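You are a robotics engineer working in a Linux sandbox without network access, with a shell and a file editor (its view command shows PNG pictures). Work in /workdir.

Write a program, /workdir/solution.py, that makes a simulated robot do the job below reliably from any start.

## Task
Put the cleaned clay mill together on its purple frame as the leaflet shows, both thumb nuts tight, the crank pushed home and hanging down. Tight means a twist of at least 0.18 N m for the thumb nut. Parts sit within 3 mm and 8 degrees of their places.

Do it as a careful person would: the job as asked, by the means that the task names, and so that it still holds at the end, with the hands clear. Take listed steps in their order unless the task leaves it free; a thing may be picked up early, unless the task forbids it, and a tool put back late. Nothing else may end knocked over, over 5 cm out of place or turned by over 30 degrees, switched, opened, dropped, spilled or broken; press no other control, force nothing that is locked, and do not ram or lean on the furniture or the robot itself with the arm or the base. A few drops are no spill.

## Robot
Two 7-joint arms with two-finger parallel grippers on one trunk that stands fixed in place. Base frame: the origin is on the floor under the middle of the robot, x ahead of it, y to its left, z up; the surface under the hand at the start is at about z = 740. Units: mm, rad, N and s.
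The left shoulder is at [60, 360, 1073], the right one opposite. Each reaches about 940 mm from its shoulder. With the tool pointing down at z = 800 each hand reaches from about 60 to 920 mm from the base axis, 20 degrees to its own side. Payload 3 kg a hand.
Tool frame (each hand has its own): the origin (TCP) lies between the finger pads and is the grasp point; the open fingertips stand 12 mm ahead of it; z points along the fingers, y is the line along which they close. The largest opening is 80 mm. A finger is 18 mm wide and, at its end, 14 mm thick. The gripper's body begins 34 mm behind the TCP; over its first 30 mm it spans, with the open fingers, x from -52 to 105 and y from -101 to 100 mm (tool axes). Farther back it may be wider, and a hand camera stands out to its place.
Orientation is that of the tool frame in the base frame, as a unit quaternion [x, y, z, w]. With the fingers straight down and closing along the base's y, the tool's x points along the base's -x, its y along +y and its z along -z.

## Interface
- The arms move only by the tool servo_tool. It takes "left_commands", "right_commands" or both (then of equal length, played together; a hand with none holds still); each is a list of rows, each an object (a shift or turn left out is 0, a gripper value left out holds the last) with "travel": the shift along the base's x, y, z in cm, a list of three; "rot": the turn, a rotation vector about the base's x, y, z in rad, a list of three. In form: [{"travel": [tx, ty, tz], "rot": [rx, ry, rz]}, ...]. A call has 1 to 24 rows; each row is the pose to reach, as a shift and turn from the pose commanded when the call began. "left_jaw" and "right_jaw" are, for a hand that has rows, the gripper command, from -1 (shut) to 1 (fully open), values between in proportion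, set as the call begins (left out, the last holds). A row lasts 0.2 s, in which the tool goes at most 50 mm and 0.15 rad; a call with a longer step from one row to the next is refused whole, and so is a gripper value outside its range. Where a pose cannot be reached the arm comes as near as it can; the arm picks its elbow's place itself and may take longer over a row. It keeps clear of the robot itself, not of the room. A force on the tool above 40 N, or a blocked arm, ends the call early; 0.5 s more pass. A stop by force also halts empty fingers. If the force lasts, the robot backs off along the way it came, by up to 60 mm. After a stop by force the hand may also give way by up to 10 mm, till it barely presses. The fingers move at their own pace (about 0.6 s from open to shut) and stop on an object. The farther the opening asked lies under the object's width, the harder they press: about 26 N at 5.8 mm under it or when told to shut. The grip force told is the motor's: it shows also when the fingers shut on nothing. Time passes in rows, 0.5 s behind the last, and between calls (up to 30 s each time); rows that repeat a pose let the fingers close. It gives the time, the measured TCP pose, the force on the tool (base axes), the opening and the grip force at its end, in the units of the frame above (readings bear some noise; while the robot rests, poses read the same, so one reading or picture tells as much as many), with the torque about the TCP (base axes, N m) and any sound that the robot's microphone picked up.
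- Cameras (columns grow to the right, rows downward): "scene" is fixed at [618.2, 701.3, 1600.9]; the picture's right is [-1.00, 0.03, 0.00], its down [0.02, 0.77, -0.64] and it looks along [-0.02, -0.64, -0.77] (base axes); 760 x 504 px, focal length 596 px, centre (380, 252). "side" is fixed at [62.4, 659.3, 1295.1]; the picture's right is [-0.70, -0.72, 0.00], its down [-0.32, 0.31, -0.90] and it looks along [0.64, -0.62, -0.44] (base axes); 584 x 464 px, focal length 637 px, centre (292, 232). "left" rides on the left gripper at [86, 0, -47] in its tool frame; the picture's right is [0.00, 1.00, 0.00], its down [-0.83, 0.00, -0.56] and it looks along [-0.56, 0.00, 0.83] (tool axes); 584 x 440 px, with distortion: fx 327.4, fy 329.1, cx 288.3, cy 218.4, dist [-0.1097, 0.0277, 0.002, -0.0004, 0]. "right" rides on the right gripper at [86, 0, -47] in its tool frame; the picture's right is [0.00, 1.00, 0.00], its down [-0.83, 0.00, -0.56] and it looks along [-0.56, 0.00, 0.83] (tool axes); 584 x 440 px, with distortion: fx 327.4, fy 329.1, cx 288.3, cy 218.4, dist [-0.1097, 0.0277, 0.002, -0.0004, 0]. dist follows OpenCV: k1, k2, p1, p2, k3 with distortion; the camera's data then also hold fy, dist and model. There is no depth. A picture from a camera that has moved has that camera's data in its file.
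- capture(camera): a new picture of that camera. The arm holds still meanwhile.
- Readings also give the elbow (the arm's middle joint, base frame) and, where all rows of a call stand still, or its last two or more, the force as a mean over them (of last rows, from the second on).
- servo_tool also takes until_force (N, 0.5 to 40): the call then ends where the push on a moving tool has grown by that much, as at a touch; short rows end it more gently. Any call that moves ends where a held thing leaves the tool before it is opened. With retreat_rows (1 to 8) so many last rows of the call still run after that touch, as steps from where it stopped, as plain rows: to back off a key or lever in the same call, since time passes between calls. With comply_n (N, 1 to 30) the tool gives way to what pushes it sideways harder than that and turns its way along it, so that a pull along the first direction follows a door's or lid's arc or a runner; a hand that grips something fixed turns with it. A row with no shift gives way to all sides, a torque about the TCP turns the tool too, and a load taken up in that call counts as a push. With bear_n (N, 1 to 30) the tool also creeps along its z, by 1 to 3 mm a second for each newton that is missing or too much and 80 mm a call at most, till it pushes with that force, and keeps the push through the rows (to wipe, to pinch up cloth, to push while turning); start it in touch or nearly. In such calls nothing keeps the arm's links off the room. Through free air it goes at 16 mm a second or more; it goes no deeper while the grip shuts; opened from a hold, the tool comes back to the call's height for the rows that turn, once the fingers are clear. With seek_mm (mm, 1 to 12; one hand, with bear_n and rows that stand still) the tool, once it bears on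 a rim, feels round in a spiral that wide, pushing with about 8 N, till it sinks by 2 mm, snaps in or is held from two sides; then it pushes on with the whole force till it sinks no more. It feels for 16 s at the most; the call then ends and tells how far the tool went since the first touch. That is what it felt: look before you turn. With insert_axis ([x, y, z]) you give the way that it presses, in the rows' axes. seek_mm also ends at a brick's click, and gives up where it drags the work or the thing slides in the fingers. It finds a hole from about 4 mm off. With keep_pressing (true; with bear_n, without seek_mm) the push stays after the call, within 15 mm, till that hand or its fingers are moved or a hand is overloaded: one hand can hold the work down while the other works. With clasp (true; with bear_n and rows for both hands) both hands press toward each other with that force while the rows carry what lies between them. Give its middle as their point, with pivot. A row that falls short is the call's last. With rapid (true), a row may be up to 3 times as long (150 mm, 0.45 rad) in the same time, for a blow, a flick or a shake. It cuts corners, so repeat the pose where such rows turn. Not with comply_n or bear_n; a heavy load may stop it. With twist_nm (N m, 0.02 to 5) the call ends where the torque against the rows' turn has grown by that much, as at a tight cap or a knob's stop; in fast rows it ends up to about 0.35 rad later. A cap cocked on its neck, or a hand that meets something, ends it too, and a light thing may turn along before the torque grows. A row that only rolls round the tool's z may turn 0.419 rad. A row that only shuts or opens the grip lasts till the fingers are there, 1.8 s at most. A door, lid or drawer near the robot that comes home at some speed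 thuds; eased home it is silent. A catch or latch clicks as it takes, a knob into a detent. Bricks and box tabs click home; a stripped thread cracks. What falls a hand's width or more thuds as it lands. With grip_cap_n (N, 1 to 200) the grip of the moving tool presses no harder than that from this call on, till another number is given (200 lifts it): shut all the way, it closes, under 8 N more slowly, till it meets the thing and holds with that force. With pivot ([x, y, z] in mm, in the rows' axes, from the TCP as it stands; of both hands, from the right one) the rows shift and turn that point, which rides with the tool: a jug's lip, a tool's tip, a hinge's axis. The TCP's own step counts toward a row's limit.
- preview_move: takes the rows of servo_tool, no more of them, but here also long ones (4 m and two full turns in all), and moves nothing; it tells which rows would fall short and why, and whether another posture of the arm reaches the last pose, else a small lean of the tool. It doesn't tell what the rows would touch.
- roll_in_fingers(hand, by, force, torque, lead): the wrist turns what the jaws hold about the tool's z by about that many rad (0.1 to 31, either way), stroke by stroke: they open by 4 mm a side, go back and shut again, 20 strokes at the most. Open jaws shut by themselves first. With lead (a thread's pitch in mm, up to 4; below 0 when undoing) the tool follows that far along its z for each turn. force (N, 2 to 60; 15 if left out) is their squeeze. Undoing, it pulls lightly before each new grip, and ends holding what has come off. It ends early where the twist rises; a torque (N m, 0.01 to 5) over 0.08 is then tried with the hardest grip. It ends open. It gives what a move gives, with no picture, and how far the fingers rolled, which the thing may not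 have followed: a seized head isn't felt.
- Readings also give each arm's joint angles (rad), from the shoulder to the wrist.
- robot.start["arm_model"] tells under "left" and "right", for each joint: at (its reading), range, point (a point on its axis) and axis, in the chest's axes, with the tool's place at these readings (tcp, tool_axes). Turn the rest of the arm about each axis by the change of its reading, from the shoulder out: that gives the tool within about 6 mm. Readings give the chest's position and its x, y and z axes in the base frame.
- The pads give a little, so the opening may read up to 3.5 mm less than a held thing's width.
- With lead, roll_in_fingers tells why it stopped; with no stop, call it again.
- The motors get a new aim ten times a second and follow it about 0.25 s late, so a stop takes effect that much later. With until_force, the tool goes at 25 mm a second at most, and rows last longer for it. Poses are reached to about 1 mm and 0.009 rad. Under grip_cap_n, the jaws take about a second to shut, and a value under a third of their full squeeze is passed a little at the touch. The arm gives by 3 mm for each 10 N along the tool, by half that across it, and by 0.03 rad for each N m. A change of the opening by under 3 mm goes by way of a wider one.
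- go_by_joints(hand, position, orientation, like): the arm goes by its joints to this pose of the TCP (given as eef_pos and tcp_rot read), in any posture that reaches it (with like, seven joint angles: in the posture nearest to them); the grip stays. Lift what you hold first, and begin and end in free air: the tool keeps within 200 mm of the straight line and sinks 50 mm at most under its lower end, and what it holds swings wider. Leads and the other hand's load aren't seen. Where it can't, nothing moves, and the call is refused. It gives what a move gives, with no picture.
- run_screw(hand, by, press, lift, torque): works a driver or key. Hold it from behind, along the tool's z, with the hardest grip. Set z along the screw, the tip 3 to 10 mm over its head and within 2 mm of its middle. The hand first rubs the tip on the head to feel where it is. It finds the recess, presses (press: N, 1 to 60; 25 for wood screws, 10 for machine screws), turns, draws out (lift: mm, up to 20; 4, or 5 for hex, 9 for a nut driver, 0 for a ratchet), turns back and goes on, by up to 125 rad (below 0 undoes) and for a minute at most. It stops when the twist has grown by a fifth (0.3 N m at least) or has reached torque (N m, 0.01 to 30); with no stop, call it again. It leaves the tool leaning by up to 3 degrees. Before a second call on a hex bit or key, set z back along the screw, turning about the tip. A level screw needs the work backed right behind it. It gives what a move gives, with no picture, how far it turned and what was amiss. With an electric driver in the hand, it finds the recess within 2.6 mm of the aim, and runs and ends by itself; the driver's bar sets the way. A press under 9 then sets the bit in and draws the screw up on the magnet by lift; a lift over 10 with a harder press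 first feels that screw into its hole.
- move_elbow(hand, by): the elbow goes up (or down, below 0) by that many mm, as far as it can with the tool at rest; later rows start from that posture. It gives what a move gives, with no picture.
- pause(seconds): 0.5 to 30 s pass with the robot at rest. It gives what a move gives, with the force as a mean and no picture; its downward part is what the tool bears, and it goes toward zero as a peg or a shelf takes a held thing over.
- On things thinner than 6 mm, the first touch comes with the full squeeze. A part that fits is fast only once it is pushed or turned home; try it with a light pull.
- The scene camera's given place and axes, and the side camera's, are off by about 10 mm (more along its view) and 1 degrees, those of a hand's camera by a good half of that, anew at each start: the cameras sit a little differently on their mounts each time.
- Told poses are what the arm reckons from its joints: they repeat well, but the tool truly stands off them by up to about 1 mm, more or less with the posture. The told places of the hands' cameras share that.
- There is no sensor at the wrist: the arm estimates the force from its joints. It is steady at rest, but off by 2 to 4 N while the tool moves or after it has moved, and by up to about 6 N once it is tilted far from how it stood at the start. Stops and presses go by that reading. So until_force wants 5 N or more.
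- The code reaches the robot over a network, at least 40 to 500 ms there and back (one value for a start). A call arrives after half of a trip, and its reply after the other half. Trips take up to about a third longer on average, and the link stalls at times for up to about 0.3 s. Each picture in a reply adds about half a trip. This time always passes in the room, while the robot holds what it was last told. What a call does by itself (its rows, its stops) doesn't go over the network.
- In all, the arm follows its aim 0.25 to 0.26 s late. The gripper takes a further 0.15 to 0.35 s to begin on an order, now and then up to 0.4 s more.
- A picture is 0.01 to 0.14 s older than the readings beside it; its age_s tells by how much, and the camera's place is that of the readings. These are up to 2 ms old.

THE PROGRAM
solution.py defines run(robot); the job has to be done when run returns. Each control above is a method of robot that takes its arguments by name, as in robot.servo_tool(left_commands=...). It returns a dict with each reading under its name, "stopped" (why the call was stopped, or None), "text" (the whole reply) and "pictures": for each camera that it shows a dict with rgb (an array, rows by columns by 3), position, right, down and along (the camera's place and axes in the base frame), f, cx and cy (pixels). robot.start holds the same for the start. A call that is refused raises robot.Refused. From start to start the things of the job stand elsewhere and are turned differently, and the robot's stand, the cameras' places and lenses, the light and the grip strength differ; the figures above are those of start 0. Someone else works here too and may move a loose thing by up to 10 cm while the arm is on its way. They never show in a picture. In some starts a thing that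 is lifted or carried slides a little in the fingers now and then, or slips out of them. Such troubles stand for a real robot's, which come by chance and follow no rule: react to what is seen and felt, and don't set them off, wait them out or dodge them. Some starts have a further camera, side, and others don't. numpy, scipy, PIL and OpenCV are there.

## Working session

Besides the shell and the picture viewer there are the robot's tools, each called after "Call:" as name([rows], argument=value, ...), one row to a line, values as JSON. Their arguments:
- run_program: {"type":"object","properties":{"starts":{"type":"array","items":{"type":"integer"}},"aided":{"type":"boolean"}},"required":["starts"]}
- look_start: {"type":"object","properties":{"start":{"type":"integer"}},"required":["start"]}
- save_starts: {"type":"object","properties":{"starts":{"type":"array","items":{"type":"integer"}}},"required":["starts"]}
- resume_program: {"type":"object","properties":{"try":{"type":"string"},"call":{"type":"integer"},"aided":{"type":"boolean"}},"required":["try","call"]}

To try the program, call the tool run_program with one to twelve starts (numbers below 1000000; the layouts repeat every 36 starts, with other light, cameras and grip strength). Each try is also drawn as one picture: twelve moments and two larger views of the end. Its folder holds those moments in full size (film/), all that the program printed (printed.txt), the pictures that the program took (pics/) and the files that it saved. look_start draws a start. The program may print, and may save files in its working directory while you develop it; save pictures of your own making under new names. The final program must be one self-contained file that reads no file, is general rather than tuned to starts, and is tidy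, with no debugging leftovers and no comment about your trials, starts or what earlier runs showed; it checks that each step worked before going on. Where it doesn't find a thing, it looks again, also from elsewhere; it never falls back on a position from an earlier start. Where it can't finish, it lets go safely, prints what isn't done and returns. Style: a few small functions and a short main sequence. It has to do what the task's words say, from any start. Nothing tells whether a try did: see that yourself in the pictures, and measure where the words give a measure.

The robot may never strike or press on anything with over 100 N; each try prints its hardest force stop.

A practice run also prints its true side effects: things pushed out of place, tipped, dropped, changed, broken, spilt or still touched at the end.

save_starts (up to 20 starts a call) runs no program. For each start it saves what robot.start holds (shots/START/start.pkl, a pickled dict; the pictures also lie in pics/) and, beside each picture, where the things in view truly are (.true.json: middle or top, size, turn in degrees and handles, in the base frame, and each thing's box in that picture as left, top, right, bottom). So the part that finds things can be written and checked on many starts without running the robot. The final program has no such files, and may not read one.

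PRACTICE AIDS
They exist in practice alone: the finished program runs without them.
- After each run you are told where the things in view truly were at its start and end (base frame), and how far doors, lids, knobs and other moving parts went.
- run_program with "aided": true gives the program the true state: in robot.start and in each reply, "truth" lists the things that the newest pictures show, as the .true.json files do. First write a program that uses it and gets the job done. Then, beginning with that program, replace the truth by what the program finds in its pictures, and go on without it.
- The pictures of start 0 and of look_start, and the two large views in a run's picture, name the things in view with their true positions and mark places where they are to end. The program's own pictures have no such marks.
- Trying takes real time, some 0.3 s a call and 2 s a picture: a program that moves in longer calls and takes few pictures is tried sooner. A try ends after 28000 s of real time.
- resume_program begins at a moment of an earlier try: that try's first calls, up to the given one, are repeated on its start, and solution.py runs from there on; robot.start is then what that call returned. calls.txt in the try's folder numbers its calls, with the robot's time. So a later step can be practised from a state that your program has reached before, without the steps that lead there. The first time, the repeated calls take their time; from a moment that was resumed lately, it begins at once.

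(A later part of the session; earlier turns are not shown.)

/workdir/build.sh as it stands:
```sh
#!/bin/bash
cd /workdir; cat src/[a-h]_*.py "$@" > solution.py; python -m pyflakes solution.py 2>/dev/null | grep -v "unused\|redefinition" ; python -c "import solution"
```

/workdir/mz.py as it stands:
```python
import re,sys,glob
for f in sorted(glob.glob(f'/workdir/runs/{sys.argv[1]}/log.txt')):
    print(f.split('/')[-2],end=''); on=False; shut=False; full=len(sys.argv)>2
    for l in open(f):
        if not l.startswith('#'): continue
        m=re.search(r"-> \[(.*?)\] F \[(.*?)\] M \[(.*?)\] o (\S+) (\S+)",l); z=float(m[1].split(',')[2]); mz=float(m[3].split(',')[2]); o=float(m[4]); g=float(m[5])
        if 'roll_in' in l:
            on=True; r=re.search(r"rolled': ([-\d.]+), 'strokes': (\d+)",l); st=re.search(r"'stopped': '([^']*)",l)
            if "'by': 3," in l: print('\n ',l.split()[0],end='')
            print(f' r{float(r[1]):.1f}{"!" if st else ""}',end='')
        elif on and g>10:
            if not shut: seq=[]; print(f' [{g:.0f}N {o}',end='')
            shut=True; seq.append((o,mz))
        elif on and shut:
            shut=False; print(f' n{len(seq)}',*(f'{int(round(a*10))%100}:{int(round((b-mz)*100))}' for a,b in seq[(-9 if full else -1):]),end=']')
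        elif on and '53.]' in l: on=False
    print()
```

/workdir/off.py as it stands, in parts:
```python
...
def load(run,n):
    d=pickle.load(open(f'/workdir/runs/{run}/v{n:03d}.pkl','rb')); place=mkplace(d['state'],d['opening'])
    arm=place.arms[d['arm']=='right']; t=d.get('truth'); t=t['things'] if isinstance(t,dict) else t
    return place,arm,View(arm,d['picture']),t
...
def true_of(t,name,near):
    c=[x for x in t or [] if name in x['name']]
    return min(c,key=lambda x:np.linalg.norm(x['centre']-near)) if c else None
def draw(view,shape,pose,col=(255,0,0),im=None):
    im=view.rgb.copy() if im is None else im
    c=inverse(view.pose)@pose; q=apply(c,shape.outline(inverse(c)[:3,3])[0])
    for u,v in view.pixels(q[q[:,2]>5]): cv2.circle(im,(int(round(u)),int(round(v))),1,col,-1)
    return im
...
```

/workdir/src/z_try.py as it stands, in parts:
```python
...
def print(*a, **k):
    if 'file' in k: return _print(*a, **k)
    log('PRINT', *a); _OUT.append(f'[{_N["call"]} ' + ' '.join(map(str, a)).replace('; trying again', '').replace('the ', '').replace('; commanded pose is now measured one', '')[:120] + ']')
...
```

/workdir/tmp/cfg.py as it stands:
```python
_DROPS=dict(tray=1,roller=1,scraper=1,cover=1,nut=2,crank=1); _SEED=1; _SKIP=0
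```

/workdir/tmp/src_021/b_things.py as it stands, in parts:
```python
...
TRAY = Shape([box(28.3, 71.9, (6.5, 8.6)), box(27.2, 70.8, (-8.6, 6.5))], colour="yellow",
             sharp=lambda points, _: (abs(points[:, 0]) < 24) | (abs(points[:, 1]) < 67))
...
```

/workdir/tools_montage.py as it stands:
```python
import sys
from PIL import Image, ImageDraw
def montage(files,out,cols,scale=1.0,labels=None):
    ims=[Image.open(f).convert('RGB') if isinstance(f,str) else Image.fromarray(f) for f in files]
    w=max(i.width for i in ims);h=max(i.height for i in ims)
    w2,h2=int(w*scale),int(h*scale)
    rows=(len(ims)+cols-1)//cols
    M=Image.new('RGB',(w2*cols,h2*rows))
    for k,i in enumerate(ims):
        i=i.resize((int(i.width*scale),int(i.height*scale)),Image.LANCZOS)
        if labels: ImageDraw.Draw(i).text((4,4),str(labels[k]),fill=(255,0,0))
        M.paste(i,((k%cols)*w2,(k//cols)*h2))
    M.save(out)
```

Call:
run_program(starts=[186,187,211,180,199,208,213,215,189,192], aided=true)

```text
start 186: the program ran to its end; ended at 1181 s after 393 calls; force stops 0; side effects: none; picture: runs/025_start186/film.png
truly, at the start (base frame, mm): steel roller middle [611.0, 258.0, 763.0], turned -158.0 degrees; scraper plate middle [515.0, 220.0, 771.0], turned -68.0 degrees; bearing cover middle [805.0, -85.0, 745.0], turned -177.0 degrees; steel roller middle [664.0, 279.0, 763.0], turned 22.0 degrees; scraper plate middle [557.0, 237.0, 771.0], turned -68.0 degrees; bearing cover middle [718.0, -209.0, 745.0], turned 58.0 degrees; catch tray middle [832.0, -301.0, 749.0], turned 0.0 degrees; crank handle middle [532.0, -242.0, 749.0], turned -111.0 degrees; thumb nut middle [617.0, -166.0, 748.0], turned -130.0 degrees; thumb nut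 middle [478.0, -28.0, 748.0], turned 140.0 degrees; drying rest middle [590.0, 250.0, 750.0], turned -68.0 degrees; black daisy bead middle [625.0, -417.0, 759.0], turned 127.0 degrees; pink round bead middle [685.0, -394.0, 756.0], turned -159.0 degrees; pen blank middle [795.0, -405.0, 822.0], turned -90.0 degrees; yellow drum bead middle [685.0, -440.0, 757.0], turned 164.0 degrees; silver end cap middle [625.0, -463.0, 756.0], turned 90.0 degrees
truly, at the end (base frame, mm): steel roller middle [691.0, 0.0, 831.0], turned -180.0 degrees; scraper plate middle [663.0, 1.0, 823.0], turned -90.0 degrees; bearing cover middle [705.0, -88.0, 851.0], turned 90.0 degrees; steel roller middle [718.0, 0.0, 831.0], turned 0.0 degrees; scraper plate middle [747.0, 1.0, 823.0], turned -90.0 degrees; bearing cover middle [705.0, 88.0, 851.0], turned 90.0 degrees; catch tray middle [705.0, 0.0, 755.0], turned 90.0 degrees; crank handle middle [690.0, -112.0, 800.0], turned -91.0 degrees; thumb nut middle [705.0, -88.0, 864.0], turned 167.0 degrees; thumb nut middle [705.0, 88.0, 864.0], turned 125.0 degrees; silver end cap middle [625.0, -463.0, 756.0], turned 90.0 degrees; black daisy bead middle [625.0, -417.0, 759.0], turned 127.0 degrees; bead board middle [655.0, -440.0, 748.0], turned -90.0 degrees; purple round bead middle [685.0, -486.0, 757.0], turned 90.0 degrees; yellow drum bead middle [685.0, -440.0, 757.0], turned 164.0 degrees; pink round bead middle [685.0, -394.0, 756.0], turned -159.0 degrees
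[39 cover was not between fingers] [59 cover was not between fingers] drag68 aside87 tra drag112 rol rol scr scr cov cov nut nut cra cpu 227 rss 285

start 187: the program ran to its end; ended at 1063 s after 363 calls; force stops 0; side effects: none; picture: runs/025_start187/film.png
truly, at the start (base frame, mm): steel roller middle [755.0, 225.0, 763.0], turned 165.0 degrees; scraper plate middle [656.0, 252.0, 771.0], turned -105.0 degrees; bearing cover middle [856.0, -37.0, 745.0], turned -168.0 degrees; steel roller middle [810.0, 210.0, 763.0], turned -15.0 degrees; scraper plate middle [700.0, 240.0, 771.0], turned -105.0 degrees; bearing cover middle [831.0, -275.0, 745.0], turned -58.0 degrees; catch tray middle [818.0, -184.0, 749.0], turned 2.0 degrees; crank handle middle [597.0, -118.0, 749.0], turned -68.0 degrees; thumb nut middle [545.0, 238.0, 748.0], turned -32.0 degrees; thumb nut middle [444.0, -139.0, 748.0], turned -158.0 degrees; drying rest middle [734.0, 231.0, 750.0], turned -105.0 degrees; black daisy bead middle [675.0, -417.0, 759.0], turned 127.0 degrees; pink round bead middle [735.0, -394.0, 756.0], turned -159.0 degrees
truly, at the end (base frame, mm): steel roller middle [768.0, 0.0, 831.0], turned 0.0 degrees; scraper plate middle [713.0, 1.0, 823.0], turned -90.0 degrees; bearing cover middle [755.0, 88.0, 851.0], turned -90.0 degrees; steel roller middle [742.0, 0.0, 831.0], turned 180.0 degrees; scraper plate middle [797.0, -1.0, 823.0], turned 90.0 degrees; bearing cover middle [756.0, -88.0, 851.0], turned -90.0 degrees; catch tray middle [755.0, 0.0, 755.0], turned -90.0 degrees; crank handle middle [740.0, -112.0, 800.0], turned -91.0 degrees; thumb nut middle [755.0, 88.0, 864.0], turned 68.0 degrees; thumb nut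 middle [755.0, -88.0, 864.0], turned 102.0 degrees; silver end cap middle [675.0, -463.0, 756.0], turned 90.0 degrees; black daisy bead middle [675.0, -417.0, 759.0], turned 127.0 degrees; bead board middle [705.0, -440.0, 748.0], turned -90.0 degrees; purple round bead middle [735.0, -486.0, 757.0], turned 90.0 degrees; yellow drum bead middle [735.0, -440.0, 757.0], turned 164.0 degrees
aside39 tra drag66 aside87 rol rol scr scr cov cov nut nut cra cpu 142 rss 282

start 211: the program ran to its end; ended at 1005 s after 334 calls; force stops 0; side effects: none; picture: runs/025_start211/film.png
truly, at the start (base frame, mm): steel roller middle [717.0, 247.0, 763.0], turned -173.0 degrees; scraper plate middle [614.0, 234.0, 771.0], turned -83.0 degrees; bearing cover middle [800.0, -26.0, 745.0], turned 179.0 degrees; steel roller middle [773.0, 254.0, 763.0], turned 7.0 degrees; scraper plate middle [659.0, 239.0, 771.0], turned -83.0 degrees; bearing cover middle [540.0, -137.0, 745.0], turned -101.0 degrees; catch tray middle [892.0, -186.0, 749.0], turned -160.0 degrees; crank handle middle [579.0, -259.0, 749.0], turned -106.0 degrees; thumb nut middle [457.0, 110.0, 748.0], turned -58.0 degrees; thumb nut middle [725.0, -325.0, 748.0], turned 21.0 degrees; drying rest middle [694.0, 244.0, 750.0], turned -83.0 degrees; pen blank middle [795.0, -405.0, 822.0], turned -90.0 degrees; pink round bead middle [685.0, -394.0, 756.0], turned -159.0 degrees; black daisy bead middle [625.0, -417.0, 759.0], turned 127.0 degrees
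truly, at the end (base frame, mm): steel roller middle [719.0, 0.0, 831.0], turned -180.0 degrees; scraper plate middle [663.0, 1.0, 823.0], turned -90.0 degrees; bearing cover middle [705.0, 88.0, 851.0], turned -90.0 degrees; steel roller middle [692.0, 0.0, 831.0], turned 180.0 degrees; scraper plate middle [747.0, 0.0, 823.0], turned -90.0 degrees; bearing cover middle [705.0, -88.0, 851.0], turned 90.0 degrees; catch tray middle [705.0, 0.0, 755.0], turned -90.0 degrees; crank handle middle [690.0, -112.0, 800.0], turned -90.0 degrees; thumb nut middle [705.0, 88.0, 864.0], turned 46.0 degrees; thumb nut middle [705.0, -88.0, 864.0], turned -107.0 degrees; silver end cap middle [625.0, -463.0, 756.0], turned 90.0 degrees; black daisy bead middle [625.0, -417.0, 759.0], turned 127.0 degrees; bead board middle [655.0, -440.0, 748.0], turned -90.0 degrees; purple round bead middle [685.0, -486.0, 757.0], turned 90.0 degrees; yellow drum bead middle [685.0, -440.0, 757.0], turned 164.0 degrees; pink round bead middle [685.0, -394.0, 756.0], turned -159.0 degrees
aside41 aside55 tra rol rol scr scr cov cov nut nut cra cpu 148 rss 284

start 180: the program ran to its end; ended at 1057 s after 337 calls; force stops 0; side effects: none; picture: runs/025_start180/film.png
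truly, at the start (base frame, mm): steel roller middle [652.0, 289.0, 763.0], turned -170.0 degrees; scraper plate middle [551.0, 271.0, 771.0], turned -80.0 degrees; bearing cover middle [930.0, -205.0, 745.0], turned -131.0 degrees; steel roller middle [708.0, 298.0, 763.0], turned 10.0 degrees; scraper plate middle [595.0, 278.0, 771.0], turned -80.0 degrees; bearing cover middle [508.0, 57.0, 745.0], turned 123.0 degrees; catch tray middle [825.0, -174.0, 749.0], turned -88.0 degrees; crank handle middle [583.0, -164.0, 749.0], turned -87.0 degrees; thumb nut middle [698.0, -183.0, 748.0], turned -123.0 degrees; thumb nut middle [667.0, -237.0, 748.0], turned 81.0 degrees; drying rest middle [630.0, 285.0, 750.0], turned -80.0 degrees; black daisy bead middle [625.0, -417.0, 759.0], turned 127.0 degrees; pink round bead middle [685.0, -394.0, 756.0], turned -159.0 degrees; yellow drum bead middle [685.0, -440.0, 757.0], turned 164.0 degrees; pen blank middle [795.0, -405.0, 822.0], turned -90.0 degrees; bead board middle [655.0, -440.0, 748.0], turned -90.0 degrees
truly, at the end (base frame, mm): steel roller middle [718.0, 0.0, 831.0], turned 0.0 degrees; scraper plate middle [663.0, 0.0, 823.0], turned -90.0 degrees; bearing cover middle [705.0, -87.0, 851.0], turned 90.0 degrees; steel roller middle [692.0, 0.0, 831.0], turned 180.0 degrees; scraper plate middle [747.0, 0.0, 823.0], turned -90.0 degrees; bearing cover middle [705.0, 88.0, 851.0], turned -90.0 degrees; catch tray middle [705.0, 0.0, 755.0], turned -90.0 degrees; crank handle middle [691.0, -112.0, 800.0], turned -90.0 degrees; thumb nut middle [705.0, 88.0, 864.0], turned 131.0 degrees; thumb nut middle [705.0, -88.0, 864.0], turned -48.0 degrees; silver end cap middle [625.0, -463.0, 756.0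], turned 90.0 degrees; black daisy bead middle [625.0, -417.0, 759.0], turned 127.0 degrees; bead board middle [655.0, -440.0, 748.0], turned -90.0 degrees; purple round bead middle [685.0, -486.0, 757.0], turned 90.0 degrees; yellow drum bead middle [685.0, -440.0, 757.0], turned 164.0 degrees; pink round bead middle [685.0, -394.0, 756.0], turned -159.0 degrees
aside40 tra rol rol scr scr cov cov nut nut cra cpu 130 rss 289

start 199: the program ran to its end; ended at 1147 s after 361 calls; force stops 0; side effects: none; picture: runs/025_start199/film.png
truly, at the start (base frame, mm): steel roller middle [713.0, 230.0, 763.0], turned -179.0 degrees; scraper plate middle [610.0, 229.0, 771.0], turned -89.0 degrees; bearing cover middle [780.0, -250.0, 745.0], turned 52.0 degrees; steel roller middle [770.0, 230.0, 763.0], turned 1.0 degrees; scraper plate middle [655.0, 229.0, 771.0], turned -89.0 degrees; bearing cover middle [561.0, 12.0, 745.0], turned -113.0 degrees; catch tray middle [528.0, -132.0, 749.0], turned -170.0 degrees; crank handle middle [542.0, -252.0, 749.0], turned -104.0 degrees; thumb nut middle [485.0, 97.0, 748.0], turned -52.0 degrees; thumb nut middle [799.0, 51.0, 748.0], turned -131.0 degrees; drying rest middle [691.0, 229.0, 750.0], turned -89.0 degrees; black daisy bead middle [625.0, -417.0, 759.0], turned 127.0 degrees; pink round bead middle [685.0, -394.0, 756.0], turned -159.0 degrees; pen blank middle [795.0, -405.0, 822.0], turned -90.0 degrees; yellow drum bead middle [685.0, -440.0, 757.0], turned 164.0 degrees; silver end cap middle [625.0, -463.0, 756.0], turned 90.0 degrees
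truly, at the end (base frame, mm): steel roller middle [719.0, 0.0, 831.0], turned -180.0 degrees; scraper plate middle [663.0, 1.0, 823.0], turned -90.0 degrees; bearing cover middle [705.0, -87.0, 851.0], turned 90.0 degrees; steel roller middle [691.0, 1.0, 831.0], turned 0.0 degrees; scraper plate middle [747.0, 1.0, 823.0], turned -90.0 degrees; bearing cover middle [705.0, 88.0, 851.0], turned -90.0 degrees; catch tray middle [705.0, 0.0, 755.0], turned 90.0 degrees; crank handle middle [692.0, -112.0, 800.0], turned -90.0 degrees; thumb nut middle [705.0, 88.0, 864.0], turned -32.0 degrees; thumb nut middle [705.0, -88.0, 864.0], turned -81.0 degrees; silver end cap middle [625.0, -463.0, 756.0], turned 90.0 degrees; black daisy bead middle [625.0, -417.0, 759.0], turned 127.0 degrees; bead board middle [655.0, -440.0, 748.0], turned -90.0 degrees; purple round bead middle [685.0, -486.0, 757.0], turned 90.0 degrees; yellow drum bead middle [685.0, -440.0, 757.0], turned 164.0 degrees; pink round bead middle [685.0, -394.0, 756.0], turned -159.0 degrees
aside40 tra rol rol scr scr cov [186 right arm was stopped on its way: stopped in row 10 (right hand): held thing left tool] cov nut nut cra cpu 142 rss 285

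start 208: the program ran to its end; ended at 1013 s after 348 calls; force stops 0; side effects: none; picture: runs/025_start208/film.png
truly, at the start (base frame, mm): steel roller middle [655.0, 250.0, 763.0], turned 160.0 degrees; scraper plate middle [558.0, 285.0, 771.0], turned -110.0 degrees; bearing cover middle [455.0, -166.0, 745.0], turned 158.0 degrees; steel roller middle [709.0, 231.0, 763.0], turned -20.0 degrees; scraper plate middle [601.0, 270.0, 771.0], turned -110.0 degrees; bearing cover middle [556.0, -327.0, 745.0], turned -70.0 degrees; catch tray middle [892.0, -212.0, 749.0], turned -164.0 degrees; crank handle middle [584.0, -150.0, 749.0], turned -70.0 degrees; thumb nut middle [865.0, -70.0, 748.0], turned -149.0 degrees; thumb nut middle [584.0, -10.0, 748.0], turned 145.0 degrees; pink round bead middle [685.0, -394.0, 756.0], turned -159.0 degrees; pen blank middle [795.0, -405.0, 822.0], turned -90.0 degrees; black daisy bead middle [625.0, -417.0, 759.0], turned 127.0 degrees; yellow drum bead middle [685.0, -440.0, 757.0], turned 164.0 degrees; bead board middle [655.0, -440.0, 748.0], turned -90.0 degrees; silver end cap middle [625.0, -463.0, 756.0], turned 90.0 degrees
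truly, at the end (base frame, mm): steel roller middle [692.0, 0.0, 831.0], turned 180.0 degrees; scraper plate middle [663.0, 0.0, 823.0], turned -90.0 degrees; bearing cover middle [705.0, 87.0, 851.0], turned 90.0 degrees; steel roller middle [718.0, 0.0, 831.0], turned 0.0 degrees; scraper plate middle [747.0, -1.0, 823.0], turned -90.0 degrees; bearing cover middle [706.0, -87.0, 851.0], turned 90.0 degrees; catch tray middle [706.0, 0.0, 755.0], turned -90.0 degrees; crank handle middle [690.0, -112.0, 800.0], turned -90.0 degrees; thumb nut middle [705.0, -88.0, 864.0], turned 30.0 degrees; thumb nut middle [705.0, 88.0, 864.0], turned 138.0 degrees; silver end cap middle [625.0, -463.0, 756.0], turned 90.0 degrees; black daisy bead middle [625.0, -417.0, 759.0], turned 127.0 degrees; bead board middle [655.0, -440.0, 748.0], turned -90.0 degrees; purple round bead middle [685.0, -486.0, 757.0], turned 90.0 degrees; yellow drum bead middle [685.0, -440.0, 757.0], turned 164.0 degrees; pink round bead middle [685.0, -394.0, 756.0], turned -159.0 degrees
aside40 tra rol rol scr scr cov cov nut nut cra cpu 134 rss 285

start 213: the program ran to its end; ended at 1467 s after 467 calls; force stops 0; side effects: none; picture: runs/025_start213/film.png
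truly, at the start (base frame, mm): steel roller middle [653.0, 223.0, 763.0], turned -156.0 degrees; scraper plate middle [558.0, 181.0, 771.0], turned -66.0 degrees; bearing cover middle [721.0, -169.0, 745.0], turned -27.0 degrees; steel roller middle [705.0, 246.0, 763.0], turned 24.0 degrees; scraper plate middle [600.0, 199.0, 771.0], turned -66.0 degrees; bearing cover middle [827.0, -194.0, 745.0], turned 142.0 degrees; catch tray middle [517.0, -15.0, 749.0], turned -14.0 degrees; crank handle middle [590.0, -215.0, 749.0], turned -127.0 degrees; thumb nut middle [795.0, 124.0, 748.0], turned -48.0 degrees; thumb nut middle [803.0, -52.0, 748.0], turned -67.0 degrees; drying rest middle [632.0, 214.0, 750.0], turned -66.0 degrees; black daisy bead middle [625.0, -417.0, 759.0], turned 127.0 degrees; pink round bead middle [685.0, -394.0, 756.0], turned -159.0 degrees
truly, at the end (base frame, mm): steel roller middle [718.0, 0.0, 831.0], turned 0.0 degrees; scraper plate middle [663.0, 1.0, 823.0], turned -90.0 degrees; bearing cover middle [705.0, 89.0, 851.0], turned -90.0 degrees; steel roller middle [692.0, -1.0, 831.0], turned 180.0 degrees; scraper plate middle [747.0, -1.0, 823.0], turned -90.0 degrees; bearing cover middle [706.0, -88.0, 851.0], turned -90.0 degrees; catch tray middle [705.0, 0.0, 755.0], turned -90.0 degrees; crank handle middle [692.0, -112.0, 800.0], turned -90.0 degrees; thumb nut middle [705.0, -88.0, 864.0], turned 64.0 degrees; thumb nut middle [705.0, 88.0, 864.0], turned -16.0 degrees; silver end cap middle [625.0, -463.0, 756.0], turned 90.0 degrees; black daisy bead middle [625.0, -417.0, 759.0], turned 127.0 degrees; bead board middle [655.0, -440.0, 748.0], turned -90.0 degrees; purple round bead middle [685.0, -486.0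, 757.0], turned 90.0 degrees; yellow drum bead middle [685.0, -440.0, 757.0], turned 164.0 degrees; pink round bead middle [685.0, -394.0, 756.0], turned -159.0 degrees
aside40 [53 tray was not between fingers] tra [93 left arm was stopped on its way: stopped in row 24 (left hand): held thing left tool] rol drag126 drag142 aside167 rol scr [234 right arm was stopped on its way: stopped in row 14 (right hand): held thing left tool] scr cov [296 right arm was stopped on its way: stopped in row 14 (right hand): held thing left tool] cov nut aside390 nut cra cpu 252 rss 285

start 215: the program ran to its end; ended at 1116 s after 363 calls; force stops 0; side effects: none; picture: runs/025_start215/film.png
truly, at the start (base frame, mm): steel roller middle [718.0, 223.0, 763.0], turned 161.0 degrees; scraper plate middle [620.0, 257.0, 771.0], turned -109.0 degrees; bearing cover middle [580.0, -118.0, 745.0], turned -97.0 degrees; steel roller middle [772.0, 205.0, 763.0], turned -19.0 degrees; scraper plate middle [663.0, 242.0, 771.0], turned -109.0 degrees; bearing cover middle [544.0, 5.0, 745.0], turned 127.0 degrees; catch tray middle [860.0, -185.0, 749.0], turned -23.0 degrees; crank handle middle [585.0, -203.0, 749.0], turned -112.0 degrees; thumb nut middle [781.0, -25.0, 748.0], turned 161.0 degrees; thumb nut middle [689.0, -308.0, 748.0], turned 16.0 degrees; drying rest middle [696.0, 231.0, 750.0], turned -109.0 degrees; black daisy bead middle [625.0, -417.0, 759.0], turned 127.0 degrees; pink round bead middle [685.0, -394.0, 756.0], turned -159.0 degrees; pen blank middle [795.0, -405.0, 822.0], turned -90.0 degrees; yellow drum bead middle [685.0, -440.0, 757.0], turned 164.0 degrees; bead board middle [655.0, -440.0, 748.0], turned -90.0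 degrees
truly, at the end (base frame, mm): steel roller middle [718.0, 1.0, 831.0], turned 0.0 degrees; scraper plate middle [663.0, 1.0, 823.0], turned -90.0 degrees; bearing cover middle [705.0, -88.0, 851.0], turned 90.0 degrees; steel roller middle [692.0, 0.0, 831.0], turned 180.0 degrees; scraper plate middle [747.0, 0.0, 823.0], turned -90.0 degrees; bearing cover middle [704.0, 89.0, 851.0], turned -90.0 degrees; catch tray middle [705.0, 0.0, 755.0], turned 90.0 degrees; crank handle middle [690.0, -112.0, 800.0], turned -90.0 degrees; thumb nut middle [705.0, 88.0, 864.0], turned -26.0 degrees; thumb nut middle [705.0, -88.0, 864.0], turned -108.0 degrees; silver end cap middle [625.0, -463.0, 756.0], turned 90.0 degrees; black daisy bead middle [625.0, -417.0, 759.0], turned 127.0 degrees; bead board middle [655.0, -440.0, 748.0], turned -90.0 degrees; purple round bead middle [685.0, -486.0, 757.0], turned 90.0 degrees; yellow drum bead middle [685.0, -440.0, 757.0], turned 164.0 degrees; pink round bead middle [685.0, -394.0, 756.0], turned -159.0 degrees
aside40 aside53 tra rol rol scr scr cov cov nut nut cra cpu 154 rss 286

start 189: the program ran to its end; ended at 1148 s after 407 calls; force stops 0; side effects: none; picture: runs/025_start189/film.png
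truly, at the start (base frame, mm): steel roller middle [649.0, 352.0, 763.0], turned 172.0 degrees; scraper plate middle [547.0, 365.0, 771.0], turned -98.0 degrees; bearing cover middle [557.0, 29.0, 745.0], turned 21.0 degrees; steel roller middle [705.0, 344.0, 763.0], turned -8.0 degrees; scraper plate middle [591.0, 359.0, 771.0], turned -98.0 degrees; bearing cover middle [797.0, -93.0, 745.0], turned 6.0 degrees; catch tray middle [915.0, -187.0, 749.0], turned -178.0 degrees; crank handle middle [604.0, -139.0, 749.0], turned -116.0 degrees; thumb nut middle [611.0, 158.0, 748.0], turned 167.0 degrees; thumb nut middle [803.0, -210.0, 748.0], turned -8.0 degrees; drying rest middle [626.0, 355.0, 750.0], turned -98.0 degrees; black daisy bead middle [675.0, -317.0, 759.0], turned 127.0 degrees; pink round bead middle [735.0, -294.0, 756.0], turned -159.0 degrees; silver end cap middle [675.0, -363.0, 756.0], turned 90.0 degrees; yellow drum bead middle [735.0, -340.0, 757.0], turned 164.0 degrees; pen blank middle [845.0, -305.0, 822.0], turned -90.0 degrees
truly, at the end (base frame, mm): steel roller middle [741.0, 100.0, 831.0], turned -180.0 degrees; scraper plate middle [713.0, 100.0, 823.0], turned 90.0 degrees; bearing cover middle [755.0, 188.0, 851.0], turned -90.0 degrees; steel roller middle [769.0, 99.0, 831.0], turned 180.0 degrees; scraper plate middle [797.0, 100.0, 823.0], turned -90.0 degrees; bearing cover middle [755.0, 12.0, 851.0], turned -90.0 degrees; catch tray middle [755.0, 100.0, 755.0], turned -90.0 degrees; crank handle middle [740.0, -12.0, 800.0], turned -90.0 degrees; thumb nut middle [755.0, 188.0, 864.0], turned 157.0 degrees; thumb nut middle [755.0, 12.0, 864.0], turned -54.0 degrees; drying rest middle [627.0, 355.0, 750.0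], turned -98.0 degrees; silver end cap middle [675.0, -363.0, 756.0], turned 90.0 degrees; black daisy bead middle [675.0, -317.0, 759.0], turned 127.0 degrees
aside39 [46 tray is no longer where it was] tra rol rol scr scr cov cov nut [294 right arm was stopped on its way: stopped in row 14 (right hand): held thing left tool] aside313 nut cra cpu 132 rss 285

start 192: the program ran to its end; ended at 1097 s after 356 calls; force stops 0; side effects: none; picture: runs/025_start192/film.png
truly, at the start (base frame, mm): steel roller middle [731.0, 227.0, 763.0], turned 171.0 degrees; scraper plate middle [629.0, 243.0, 771.0], turned -99.0 degrees; bearing cover middle [495.0, -235.0, 745.0], turned 177.0 degrees; steel roller middle [787.0, 218.0, 763.0], turned -9.0 degrees; scraper plate middle [673.0, 236.0, 771.0], turned -99.0 degrees; bearing cover middle [727.0, -257.0, 745.0], turned -1.0 degrees; catch tray middle [908.0, -342.0, 749.0], turned 171.0 degrees; crank handle middle [585.0, -302.0, 749.0], turned -79.0 degrees; thumb nut middle [628.0, 20.0, 748.0], turned 57.0 degrees; thumb nut middle [455.0, -32.0, 748.0], turned 12.0 degrees; pink round bead middle [685.0, -444.0, 756.0], turned -159.0 degrees; pen blank middle [795.0, -455.0, 822.0], turned -90.0 degrees; black daisy bead middle [625.0, -467.0, 759.0], turned 127.0 degrees; drying rest middle [708.0, 230.0, 750.0], turned -99.0 degrees
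truly, at the end (base frame, mm): steel roller middle [718.0, -50.0, 831.0], turned 0.0 degrees; scraper plate middle [663.0, -50.0, 823.0], turned -90.0 degrees; bearing cover middle [705.0, -137.0, 851.0], turned 90.0 degrees; steel roller middle [691.0, -50.0, 831.0], turned 0.0 degrees; scraper plate middle [747.0, -49.0, 823.0], turned -90.0 degrees; bearing cover middle [705.0, 38.0, 851.0], turned 90.0 degrees; catch tray middle [705.0, -50.0, 755.0], turned 90.0 degrees; crank handle middle [690.0, -162.0, 800.0], turned -90.0 degrees; thumb nut middle [705.0, -138.0, 864.0], turned -152.0 degrees; thumb nut middle [705.0, 38.0, 864.0], turned -122.0 degrees; black daisy bead middle [625.0, -467.0, 759.0], turned 127.0 degrees; silver end cap middle [625.0, -513.0, 756.0], turned 90.0 degrees; bead board middle [655.0, -490.0, 748.0], turned -90.0 degrees; yellow drum bead middle [685.0, -490.0, 757.0], turned 164.0 degrees; pink round bead middle [685.0, -444.0, 756.0], turned -159.0 degrees; purple round bead middle [685.0, -536.0, 757.0], turned 90.0 degrees
tra rol rol scr [127 left arm was stopped on its way: stopped in row 8 (left hand): held thing left tool] pass148 scr cov cov nut aside285 nut cra cpu 152 rss 285
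```

```bash
cd /workdir && cp -r src tmp/src_025 && python mz.py '025*'; ./lg.sh 025_start186 32 125 170 | grep -v "FIND\|{jaw: 1.0}"; ./lg.sh 025_start213 46 54 170
```

```text
025_start180
  #224 r3.0 r16.9 r16.9 r2.0! [26N 27.2 n31 61:37] [26N 27.0
  #282 r3.0 n7 70:-4] r17.5 r17.0! [26N 26.5 n20 61:32] [26N 16.7 n7 67:0] [20N 0.0 n4 0:18]
025_start186
  #284 r3.0 r19.9 r15.3! [25N 27.2 n21 60:16] r2.1! [25N 25.6 n6 60:30] [25N 25.6
  #344 r3.0 n7 56:-17] r17.5 r17.5 r0.2! [24N 26.4 n11 68:36] [25N 16.8 n7 68:5] [19N 0.0 n3 0:-18]
025_start187
  #247 r3.0 r19.5 r15.5! [30N 27.3 n30 57:46] [39N 27.0
  #306 r3.0 n7 67:21] r17.3 r17.3 r0.4! [30N 25.9 n20 59:50] [39N 16.7 n7 67:0] [28N 0.0 n4 0:2]
025_start189
  #239 r3.0 r19.5 r15.1! [31N 27.3 n33 61:45] [31N 25.5 n5 0:-10] [31N 27.0 n4 70:6] [31N 27.0
  #333 r3.0 n7 70:8] r16.6 r16.6 r2.5! [31N 27.3 n34 61:39] [32N 16.8 n7 68:-4] [24N 0.0 n3 0:17]
025_start192
  #242 r3.0 r16.6 r16.8 r1.8! [30N 25.7 n20 60:61] [39N 25.5 n5 55:7] [39N 25.5
  #305 r3.0 n7 55:-8] r17.5 r17.5 r0.0! [29N 26.0 n14 65:31] [39N 16.6 n7 66:-8] [30N 0.0 n4 0:-14]
025_start199
  #235 r3.0 r19.9 r15.6! [30N 26.7 n13 73:18] r0.4! [30N 27.3 n21 61:26] [36N 27.0
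  #302 r3.0 n7 70:-5] r17.5 r17.5 r0.4! [31N 26.7 n23 61:29] [36N 16.8 n7 68:-2] [28N 0.0 n3 0:2]
025_start208
  #231 r3.0 r19.9 r16.0! [30N 25.7 n14 56:38] [36N 25.6
  #274 r3.0 n7 54:15] r17.5 r17.5 r0.2! [31N 26.3 n12 68:16] r0.8! [30N 27.4 n21 61:40] [36N 16.7 n7 67:9] [25N 0.0 n4 0:-6]
025_start211
  #239 r3.0 r19.7 r15.7! [28N 25.6 n18 63:39] [42N 25.6
  #285 r3.0 n7 56:3] r17.5 r17.5 r0.4! [29N 25.9 n12 63:36] [42N 16.6 n7 66:-8] [21N 0.0 n4 0:2]
025_start213
  #343 r3.0 r19.9 r15.1! [27N 27.4 n27 60:46] [27N 27.6 n5 68:0]
  #413 r3.0 r17.5 r17.5 r0.4! [27N 25.6 n17 60:33] [27N 16.7 n7 67:-11] [22N 0.0 n4 0:-6]
025_start215
  #234 r3.0 r19.7 r15.7! [26N 26.8 n8 73:16] r2.3! [26N 26.8 n14 56:42] [26N 26.2
  #289 r3.0 n7 55:-17] r17.5 r17.5 r0.2! [26N 26.2 n8 66:27] r3.2! [26N 27.4 n22 59:41] [26N 16.9 n7 68:-4] [19N 0.0 n4 0:12]
#33 t84 r 18r [401.6 359.9 -240.6] {jaw: 0.27} -> [801.1 -109.8 809.3] o 51.2 0.1
 v34 COVER sup 0.92 moved [0.07 0.35 -0.03] [0. -0. -0.52] at [805.05 -85.1 744.99]
#35 t85 r 2r [0.8 -0.6 -9.9] -> [802.1 -111.0 800.3] o 51.2 0.1
#36 t88 r 11r [3.8 -4.1 -44.8] {uf: 8.0} -> [806.4 -114.2 759.2] o 51.2 0.0 {stopped: " 11 (right hand): touch
#37 t89 r 3r [-0.3 -0.5 -4.4] {uf: 10.0} -> [807.6 -113.8 757.8] F [-4.2 -1.5 6.7] o 51.2 0.0
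#38 t91 r 5r [0. 0. 0.] {jaw: 0.27} -> [807.6 -113.8 757.8] F [-4.1 -1.5 6.5] o 51.2 0.2
#39 t93 r 5r [-4.6 5.1 54.6] -> [801.6 -109.0 809.3] o 51.2 0.1
PRINT the cover was not between the fingers; trying again
#40 t94 r 6r [0. 0. 170.6] -> [801.8 -109.7 980.4] o 51.2 0.0
===== lost40 call 40 cpu 48
#47 t103 r move_elbow {hand: right by: 100} -> [787.0 -186.1 1019.1] o 80.0 0.1 {right OOR: row 1}
#50 t135 r 24r [-29.4 -2.7 -147.9] {jaw: 0.29} -> [806.8 -110.3 855.4] o 51.2 0.1
#51 t136 r 5r [-5.1 -0.5 -25.7] {jaw: 0.29} -> [801.0 -111.1 829.3] o 51.2 0.1
#52 t138 r 3r [0.1 0.3 -20.] {jaw: 0.29} -> [801.5 -110.5 809.0] o 51.2 0.0
 v53 COVER sup 0.94 moved [-0.14 0.48 -0.03] [0. -0. 0.12] at [805.05 -85.25 744.92]
#54 t139 r 2r [0.7 -0.4 -9.9] -> [801.6 -110.9 799.9] o 51.2 0.0
#55 t142 r 11r [4.1 -4.2 -44.7] {uf: 8.0} -> [807.3 -114.2 756.5] o 51.2 0.0 {stopped: " 11 (right hand): touch
#56 t143 r 2r [-1.2 -0.7 -1.7] {uf: 10.0} -> [805.8 -114.2 755.3] o 51.2 0.0
#57 t145 r 5r [0. 0. 0.] {jaw: -1.0} -> [806.6 -114.8 755.3] o 27.6 25.5
#58 t147 r 5r [0. 0. 0.] {jaw: 0.29} -> [806.4 -115.1 755.0] o 51.6 0.0
#59 t148 r 5r [-4.8 5.3 54.5] -> [801.0 -109.7 809.6] o 51.6 0.1
PRINT the cover was not between the fingers; trying again
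#60 t150 r 6r [0. 0. 170.6] -> [800.9 -110.1 979.5] o 51.6 0.0
===== lost60 call 60 cpu 72
#69 t196 r 24r [-30.5 -13.1 -184.3] {jaw: -1.0} -> [805.4 -120.3 818.9] o 0.0 19.4
#70 t201 r 21r [-3.5 9.7 -56.1] {uf: 8.0} -> [802.8 -110.3 765.5] F [-0.8 -2.1 5.2] o 0.0 19.5
#71 t204 r 24r [28.5 -106.3 0.4] {uf: 16} -> [813.1 -153.7 765.3] F [-0.4 -2.4 4.5] o 0.0 19.5 {stopped: " 12 (right hand): touch
#72 t206 r 6r [3.6 -9.5 54.1] -> [816.9 -162.3 817.9] o 0.0 19.6
===== lost72 call 72 cpu 109
#81 t241 r 10r [-96.3 -130. -190.] {jaw: -0.66} -> [745.0 -300.8 812.2] o 13.6 0.1
 v82 TRAY sup 0.96 moved [0.03 0.43 -0.04] [-0. 0. 0.1] at [831.35 -301.11 748.88]
#83 t242 r 2r [2.7 0.4 -9.6] -> [747.7 -299.8 802.5] o 13.6 0.1
#84 t244 r 10r [11.7 -0.2 -43.3] {uf: 8.0} -> [759.6 -299.7 759.2] o 13.6 0.1
#85 t246 r 5r [0. 0. 0.] {jaw: -1.0} -> [759.3 -300.0 759.2] o 2.4 24.9
#86 t248 r 5r [0. 0. 30.] -> [759.5 -300.1 788.8] o 2.4 24.7
 v87 TRUE tray in tool [-0.1 0.7 -0.7] -1.0 15 [770.0 824.0]
 v87 TRAY sup 0.96 moved [-0.07 0.5 -1.27] [-0.02 0.03 -0.36] at [830.71 -300.65 795.25]
#88 t254 r 18r [-365.6 220.9 1.6] -> [393.6 -79.4 790.6] o 2.4 24.9
#89 t257 r 10r [0.1 0. -29.9] {uf: 8.0} -> [394.1 -79.6 760.9] o 2.4 24.5
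#90 t259 r 5r [0. 0. 0.] {jaw: -0.69} -> [394.1 -79.7 760.9] o 12.4 0.0
#91 t261 r 7r [-0. -0. 53.] -> [393.3 -79.4 814.1] o 12.4 0.1
#92 t265 r 13r [6.3 -390.6 236.] -> [399.4 -470.1 1049.8] o 12.4 0.0
#93 t269 l 18r [34.8 -618.4 -237.2] {jaw: 0.73} -> [434.8 -148.8 812.4] o 68.8 0.1
 v94 TRAY sup 0.50 moved [-0.46 -1. 0.03] [-0. -0. 0.2] at [429.54 -141. 749.03]
#95 t270 l 2r [-2.6 2.9 -8.9] -> [432.4 -145.8 803.9] o 68.8 0.1
#96 t273 l 11r [-10. 17.1 -40.5] {uf: 8.0} -> [422.2 -128.7 763.6] o 68.8 0.0
#97 t275 l 5r [0. 0. 0.] {jaw: -1.0} -> [422.2 -128.8 763.8] o 57.2 25.0
#98 t277 l 5r [0. 0. 30.] -> [422.4 -129.1 793.3] o 57.2 24.8
 v99 TRUE tray in tool [-0.5 0.1 -0.2] -60.0 0 [770.0 788.0]
 v99 TRAY sup 0.96 moved [-0.36 0.27 0.75] [0.14 -0.09 0.6] at [429.07 -141.38 779.74]
#100 t287 l 24r [112.9 98.7 25.5] -> [535.2 -29.8 818.4] o 57.2 24.9
#101 t289 l 5r [19.6 17.2 4.4] -> [554.5 -12.8 823.2] o 57.2 25.2
#102 t292 l 12r [150.1 -0.8 0.] -> [705.1 -13.7 823.5] o 57.2 24.6
 v103 TRUE tray in tool [-0.3 0.2 0.] 90.0 0 [799.0 818.0]
 v103 TRAY sup 0.96 moved [0.28 0.01 -0.36] [-0.07 0.11 0.49] at [705.68 0.78 808.45]
#104 t294 l 4r [0.1 -0.5 -13.2] -> [705.4 -14.1 810.1] o 57.2 25.2
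 v105 TRUE tray in tool [-0.9 0.5 0.4] 90.0 0 [786.0 804.0]
 v105 TRAY sup 0.94 moved [0.25 0.03 -0.34] [-0.06 0.12 0.52] at [705.86 0.48 795.06]
#106 t296 l 2r [0.1 -0.1 -0.] -> [705.4 -14.1 810.1] o 57.2 25.0
#107 t301 l 22r [0. -0. -7.5] {uf: 14} -> [705.6 -14.5 802.5] o 57.2 24.6
#108 t304 l 12r [0. -0. -32.5] {uf: 8} -> [705.0 -14.4 770.0] o 57.2 25.1
#109 t306 l 5r [0. 0. 0.] {jaw: 0.62} -> [705.0 -14.2 770.1] o 65.2 0.0
#110 t308 l 7r [0. 3.5 52.2] -> [705.2 -10.7 821.9] o 65.2 0.0
 v112 TRAY sup 0.80 moved [-0.55 0.18 -0.43] [-0.35 0.67 -0.06] at [705.03 0.49 754.68]
===== 1 call 112 cpu 140
#113 t333 l 15r [-260.8 461.9 107.7] -> [399.8 470.1 1050.1] o 80.0 0.0
#114 t334 r move_elbow {hand: right by: 100} -> [400.2 -469.7 1050.0] o 12.4 0.1 {right OOR: row 1}
#115 t340 r 24r [399.3 308.5 -233.2] {jaw: 0.07} -> [799.4 -161.0 817.1] o 42.4 0.0
#116 t345 r 20r [15.2 -0.6 -54.9] {uf: 8.0} -> [814.6 -161.9 764.8] o 42.4 0.0 {stopped: " 20 (right hand): touch
#117 t346 r 3r [0.1 0.2 -2.8] {uf: 10.0} -> [815.0 -161.5 764.7] F [-3.4 -0.5 6.0] o 42.4 0.1
#118 t350 r 20r [-23.3 -86.9 0.2] {uf: 16} -> [792.0 -246.9 764.8] F [-0.8 1.8 6.1] o 42.8 0.6
#119 t352 r 6r [-15.2 0.5 52.8] -> [776.4 -247.6 814.3] o 42.4 0.0
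===== lost119 call 119 cpu 157
#123 t362 r move_elbow {hand: right by: 100} -> [721.2 -86.6 1019.5] o 80.0 0.0 {right OOR: row 1}
#46 t130 r 7r [-0.2 -0.4 53.] -> [509.4 -101.1 808.9] o 37.4 0.1
#47 t138 r 15r [18.5 82.9 3.6] {jaw: 0.73} -> [528.3 -17.7 812.5] o 69.3 0.1
 v48 TRAY sup 0.61 moved [-0.99 0.91 0.02] [-0. -0. 0.08] at [517.57 -14.87 749.01]
#49 t139 r 2r [-5.3 1.9 -8.9] -> [522.9 -15.7 803.6] o 69.3 0.0
#50 t142 r 10r [-19.2 4.6 -40.4] {uf: 8.0} -> [503.5 -11.3 763.1] o 69.3 0.0
#51 t145 r 5r [0. 0. 0.] {jaw: -1.0} -> [503.7 -11.4 763.3] o 2.3 27.1
#52 t147 r 5r [0. 0. 0.] {jaw: 0.73} -> [503.6 -11.4 763.3] o 69.0 0.2
#53 t149 r 5r [23.4 -5.7 49.4] -> [526.8 -17.2 812.5] o 69.0 0.0
PRINT the tray was not between the fingers; trying again
#54 t151 r 6r [0. 0. 167.3] -> [526.6 -16.9 980.5] o 69.0 0.0
===== lost54 call 54 cpu 58
```

```bash
cd /workdir && ./build.sh && grep FIND runs/025_start213/log.txt | tail -8 && cat > tmp/x.py <<'E'
from off import *
ims=[]
for r,n in (('025_start213',48),('025_start186',94)):
    place,arm,v,t=load(r,n)
    print(true_of(t,'tray',np.zeros(3))['centre'])
    ims.append(draw(v,TRAY,place.parts[0].pose))
cv2.imwrite('tmp/a.png',np.hstack(ims)[...,::-1])
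E
python - < tmp/x.py
```

```text
FIND nut [18, 20, 22, 24, 26, 28, 30, 32] rating 0.66 [802.59 -51.71 748.01  -0.    -0.     0.  ]
FIND nut [18, 20, 22, 24, 26, 28, 30, 32] rating 0.47 [793.89 123.67 748.03  -0.     0.    70.  ]
FIND tray [56, 58, 60, 62] rating 0.93 [ 523.98   12.31  749.8     0.53   -0.27 -103.75]
FIND roller [96, 98, 100, 102] rating 0.47 [631.09   0.22 752.37   0.    -0.    -8.73]
FIND roller [135, 137, 140, 142] rating 0.44 [621.44  -4.99 752.37   0.    -0.    -8.89]
FIND roller [151, 153, 155, 157] rating 0.48 [612.1   -2.49 752.4    0.     0.   172.38]
FIND scraper [237, 239, 241, 243] rating 0.70 [558.46  -9.77 762.48   0.    -0.     0.25]
FIND cover [300, 302, 304, 306] rating 1.02 [ 781.27 -194.1   745.      0.     -0.    -77.19]
[517.0, -15.0, 749.0]
[430.0, -141.0, 749.0]
```

View /workdir/tmp/a.png

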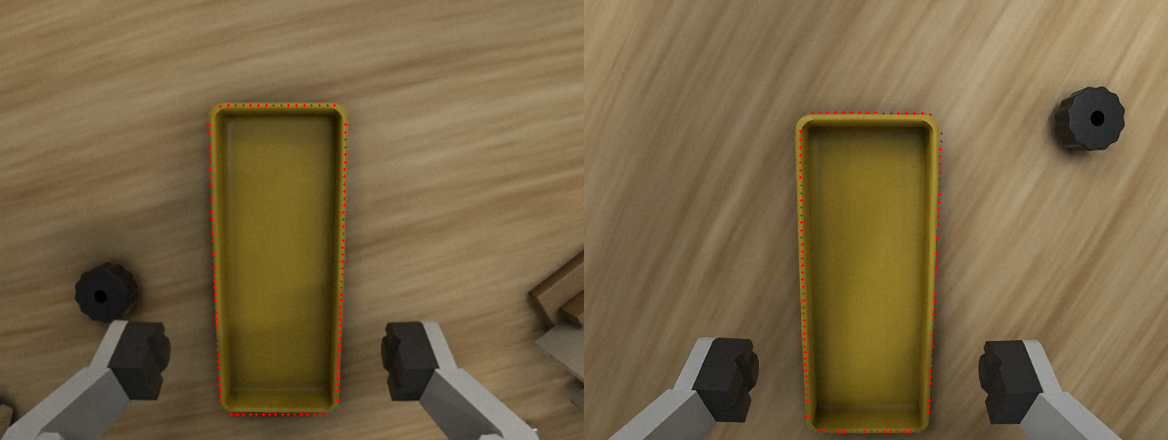

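```bash
cd /workdir && echo '_DROPS=dict(tray=1,roller=2,scraper=2,cover=2,nut=2,crank=1); _SEED=3; _SKIP=0' > tmp/cfg.py && ./build.sh src/y_debug.py src/z_try.py src/z_drop.py tmp/cfg.py
```

```text
(no output)
```

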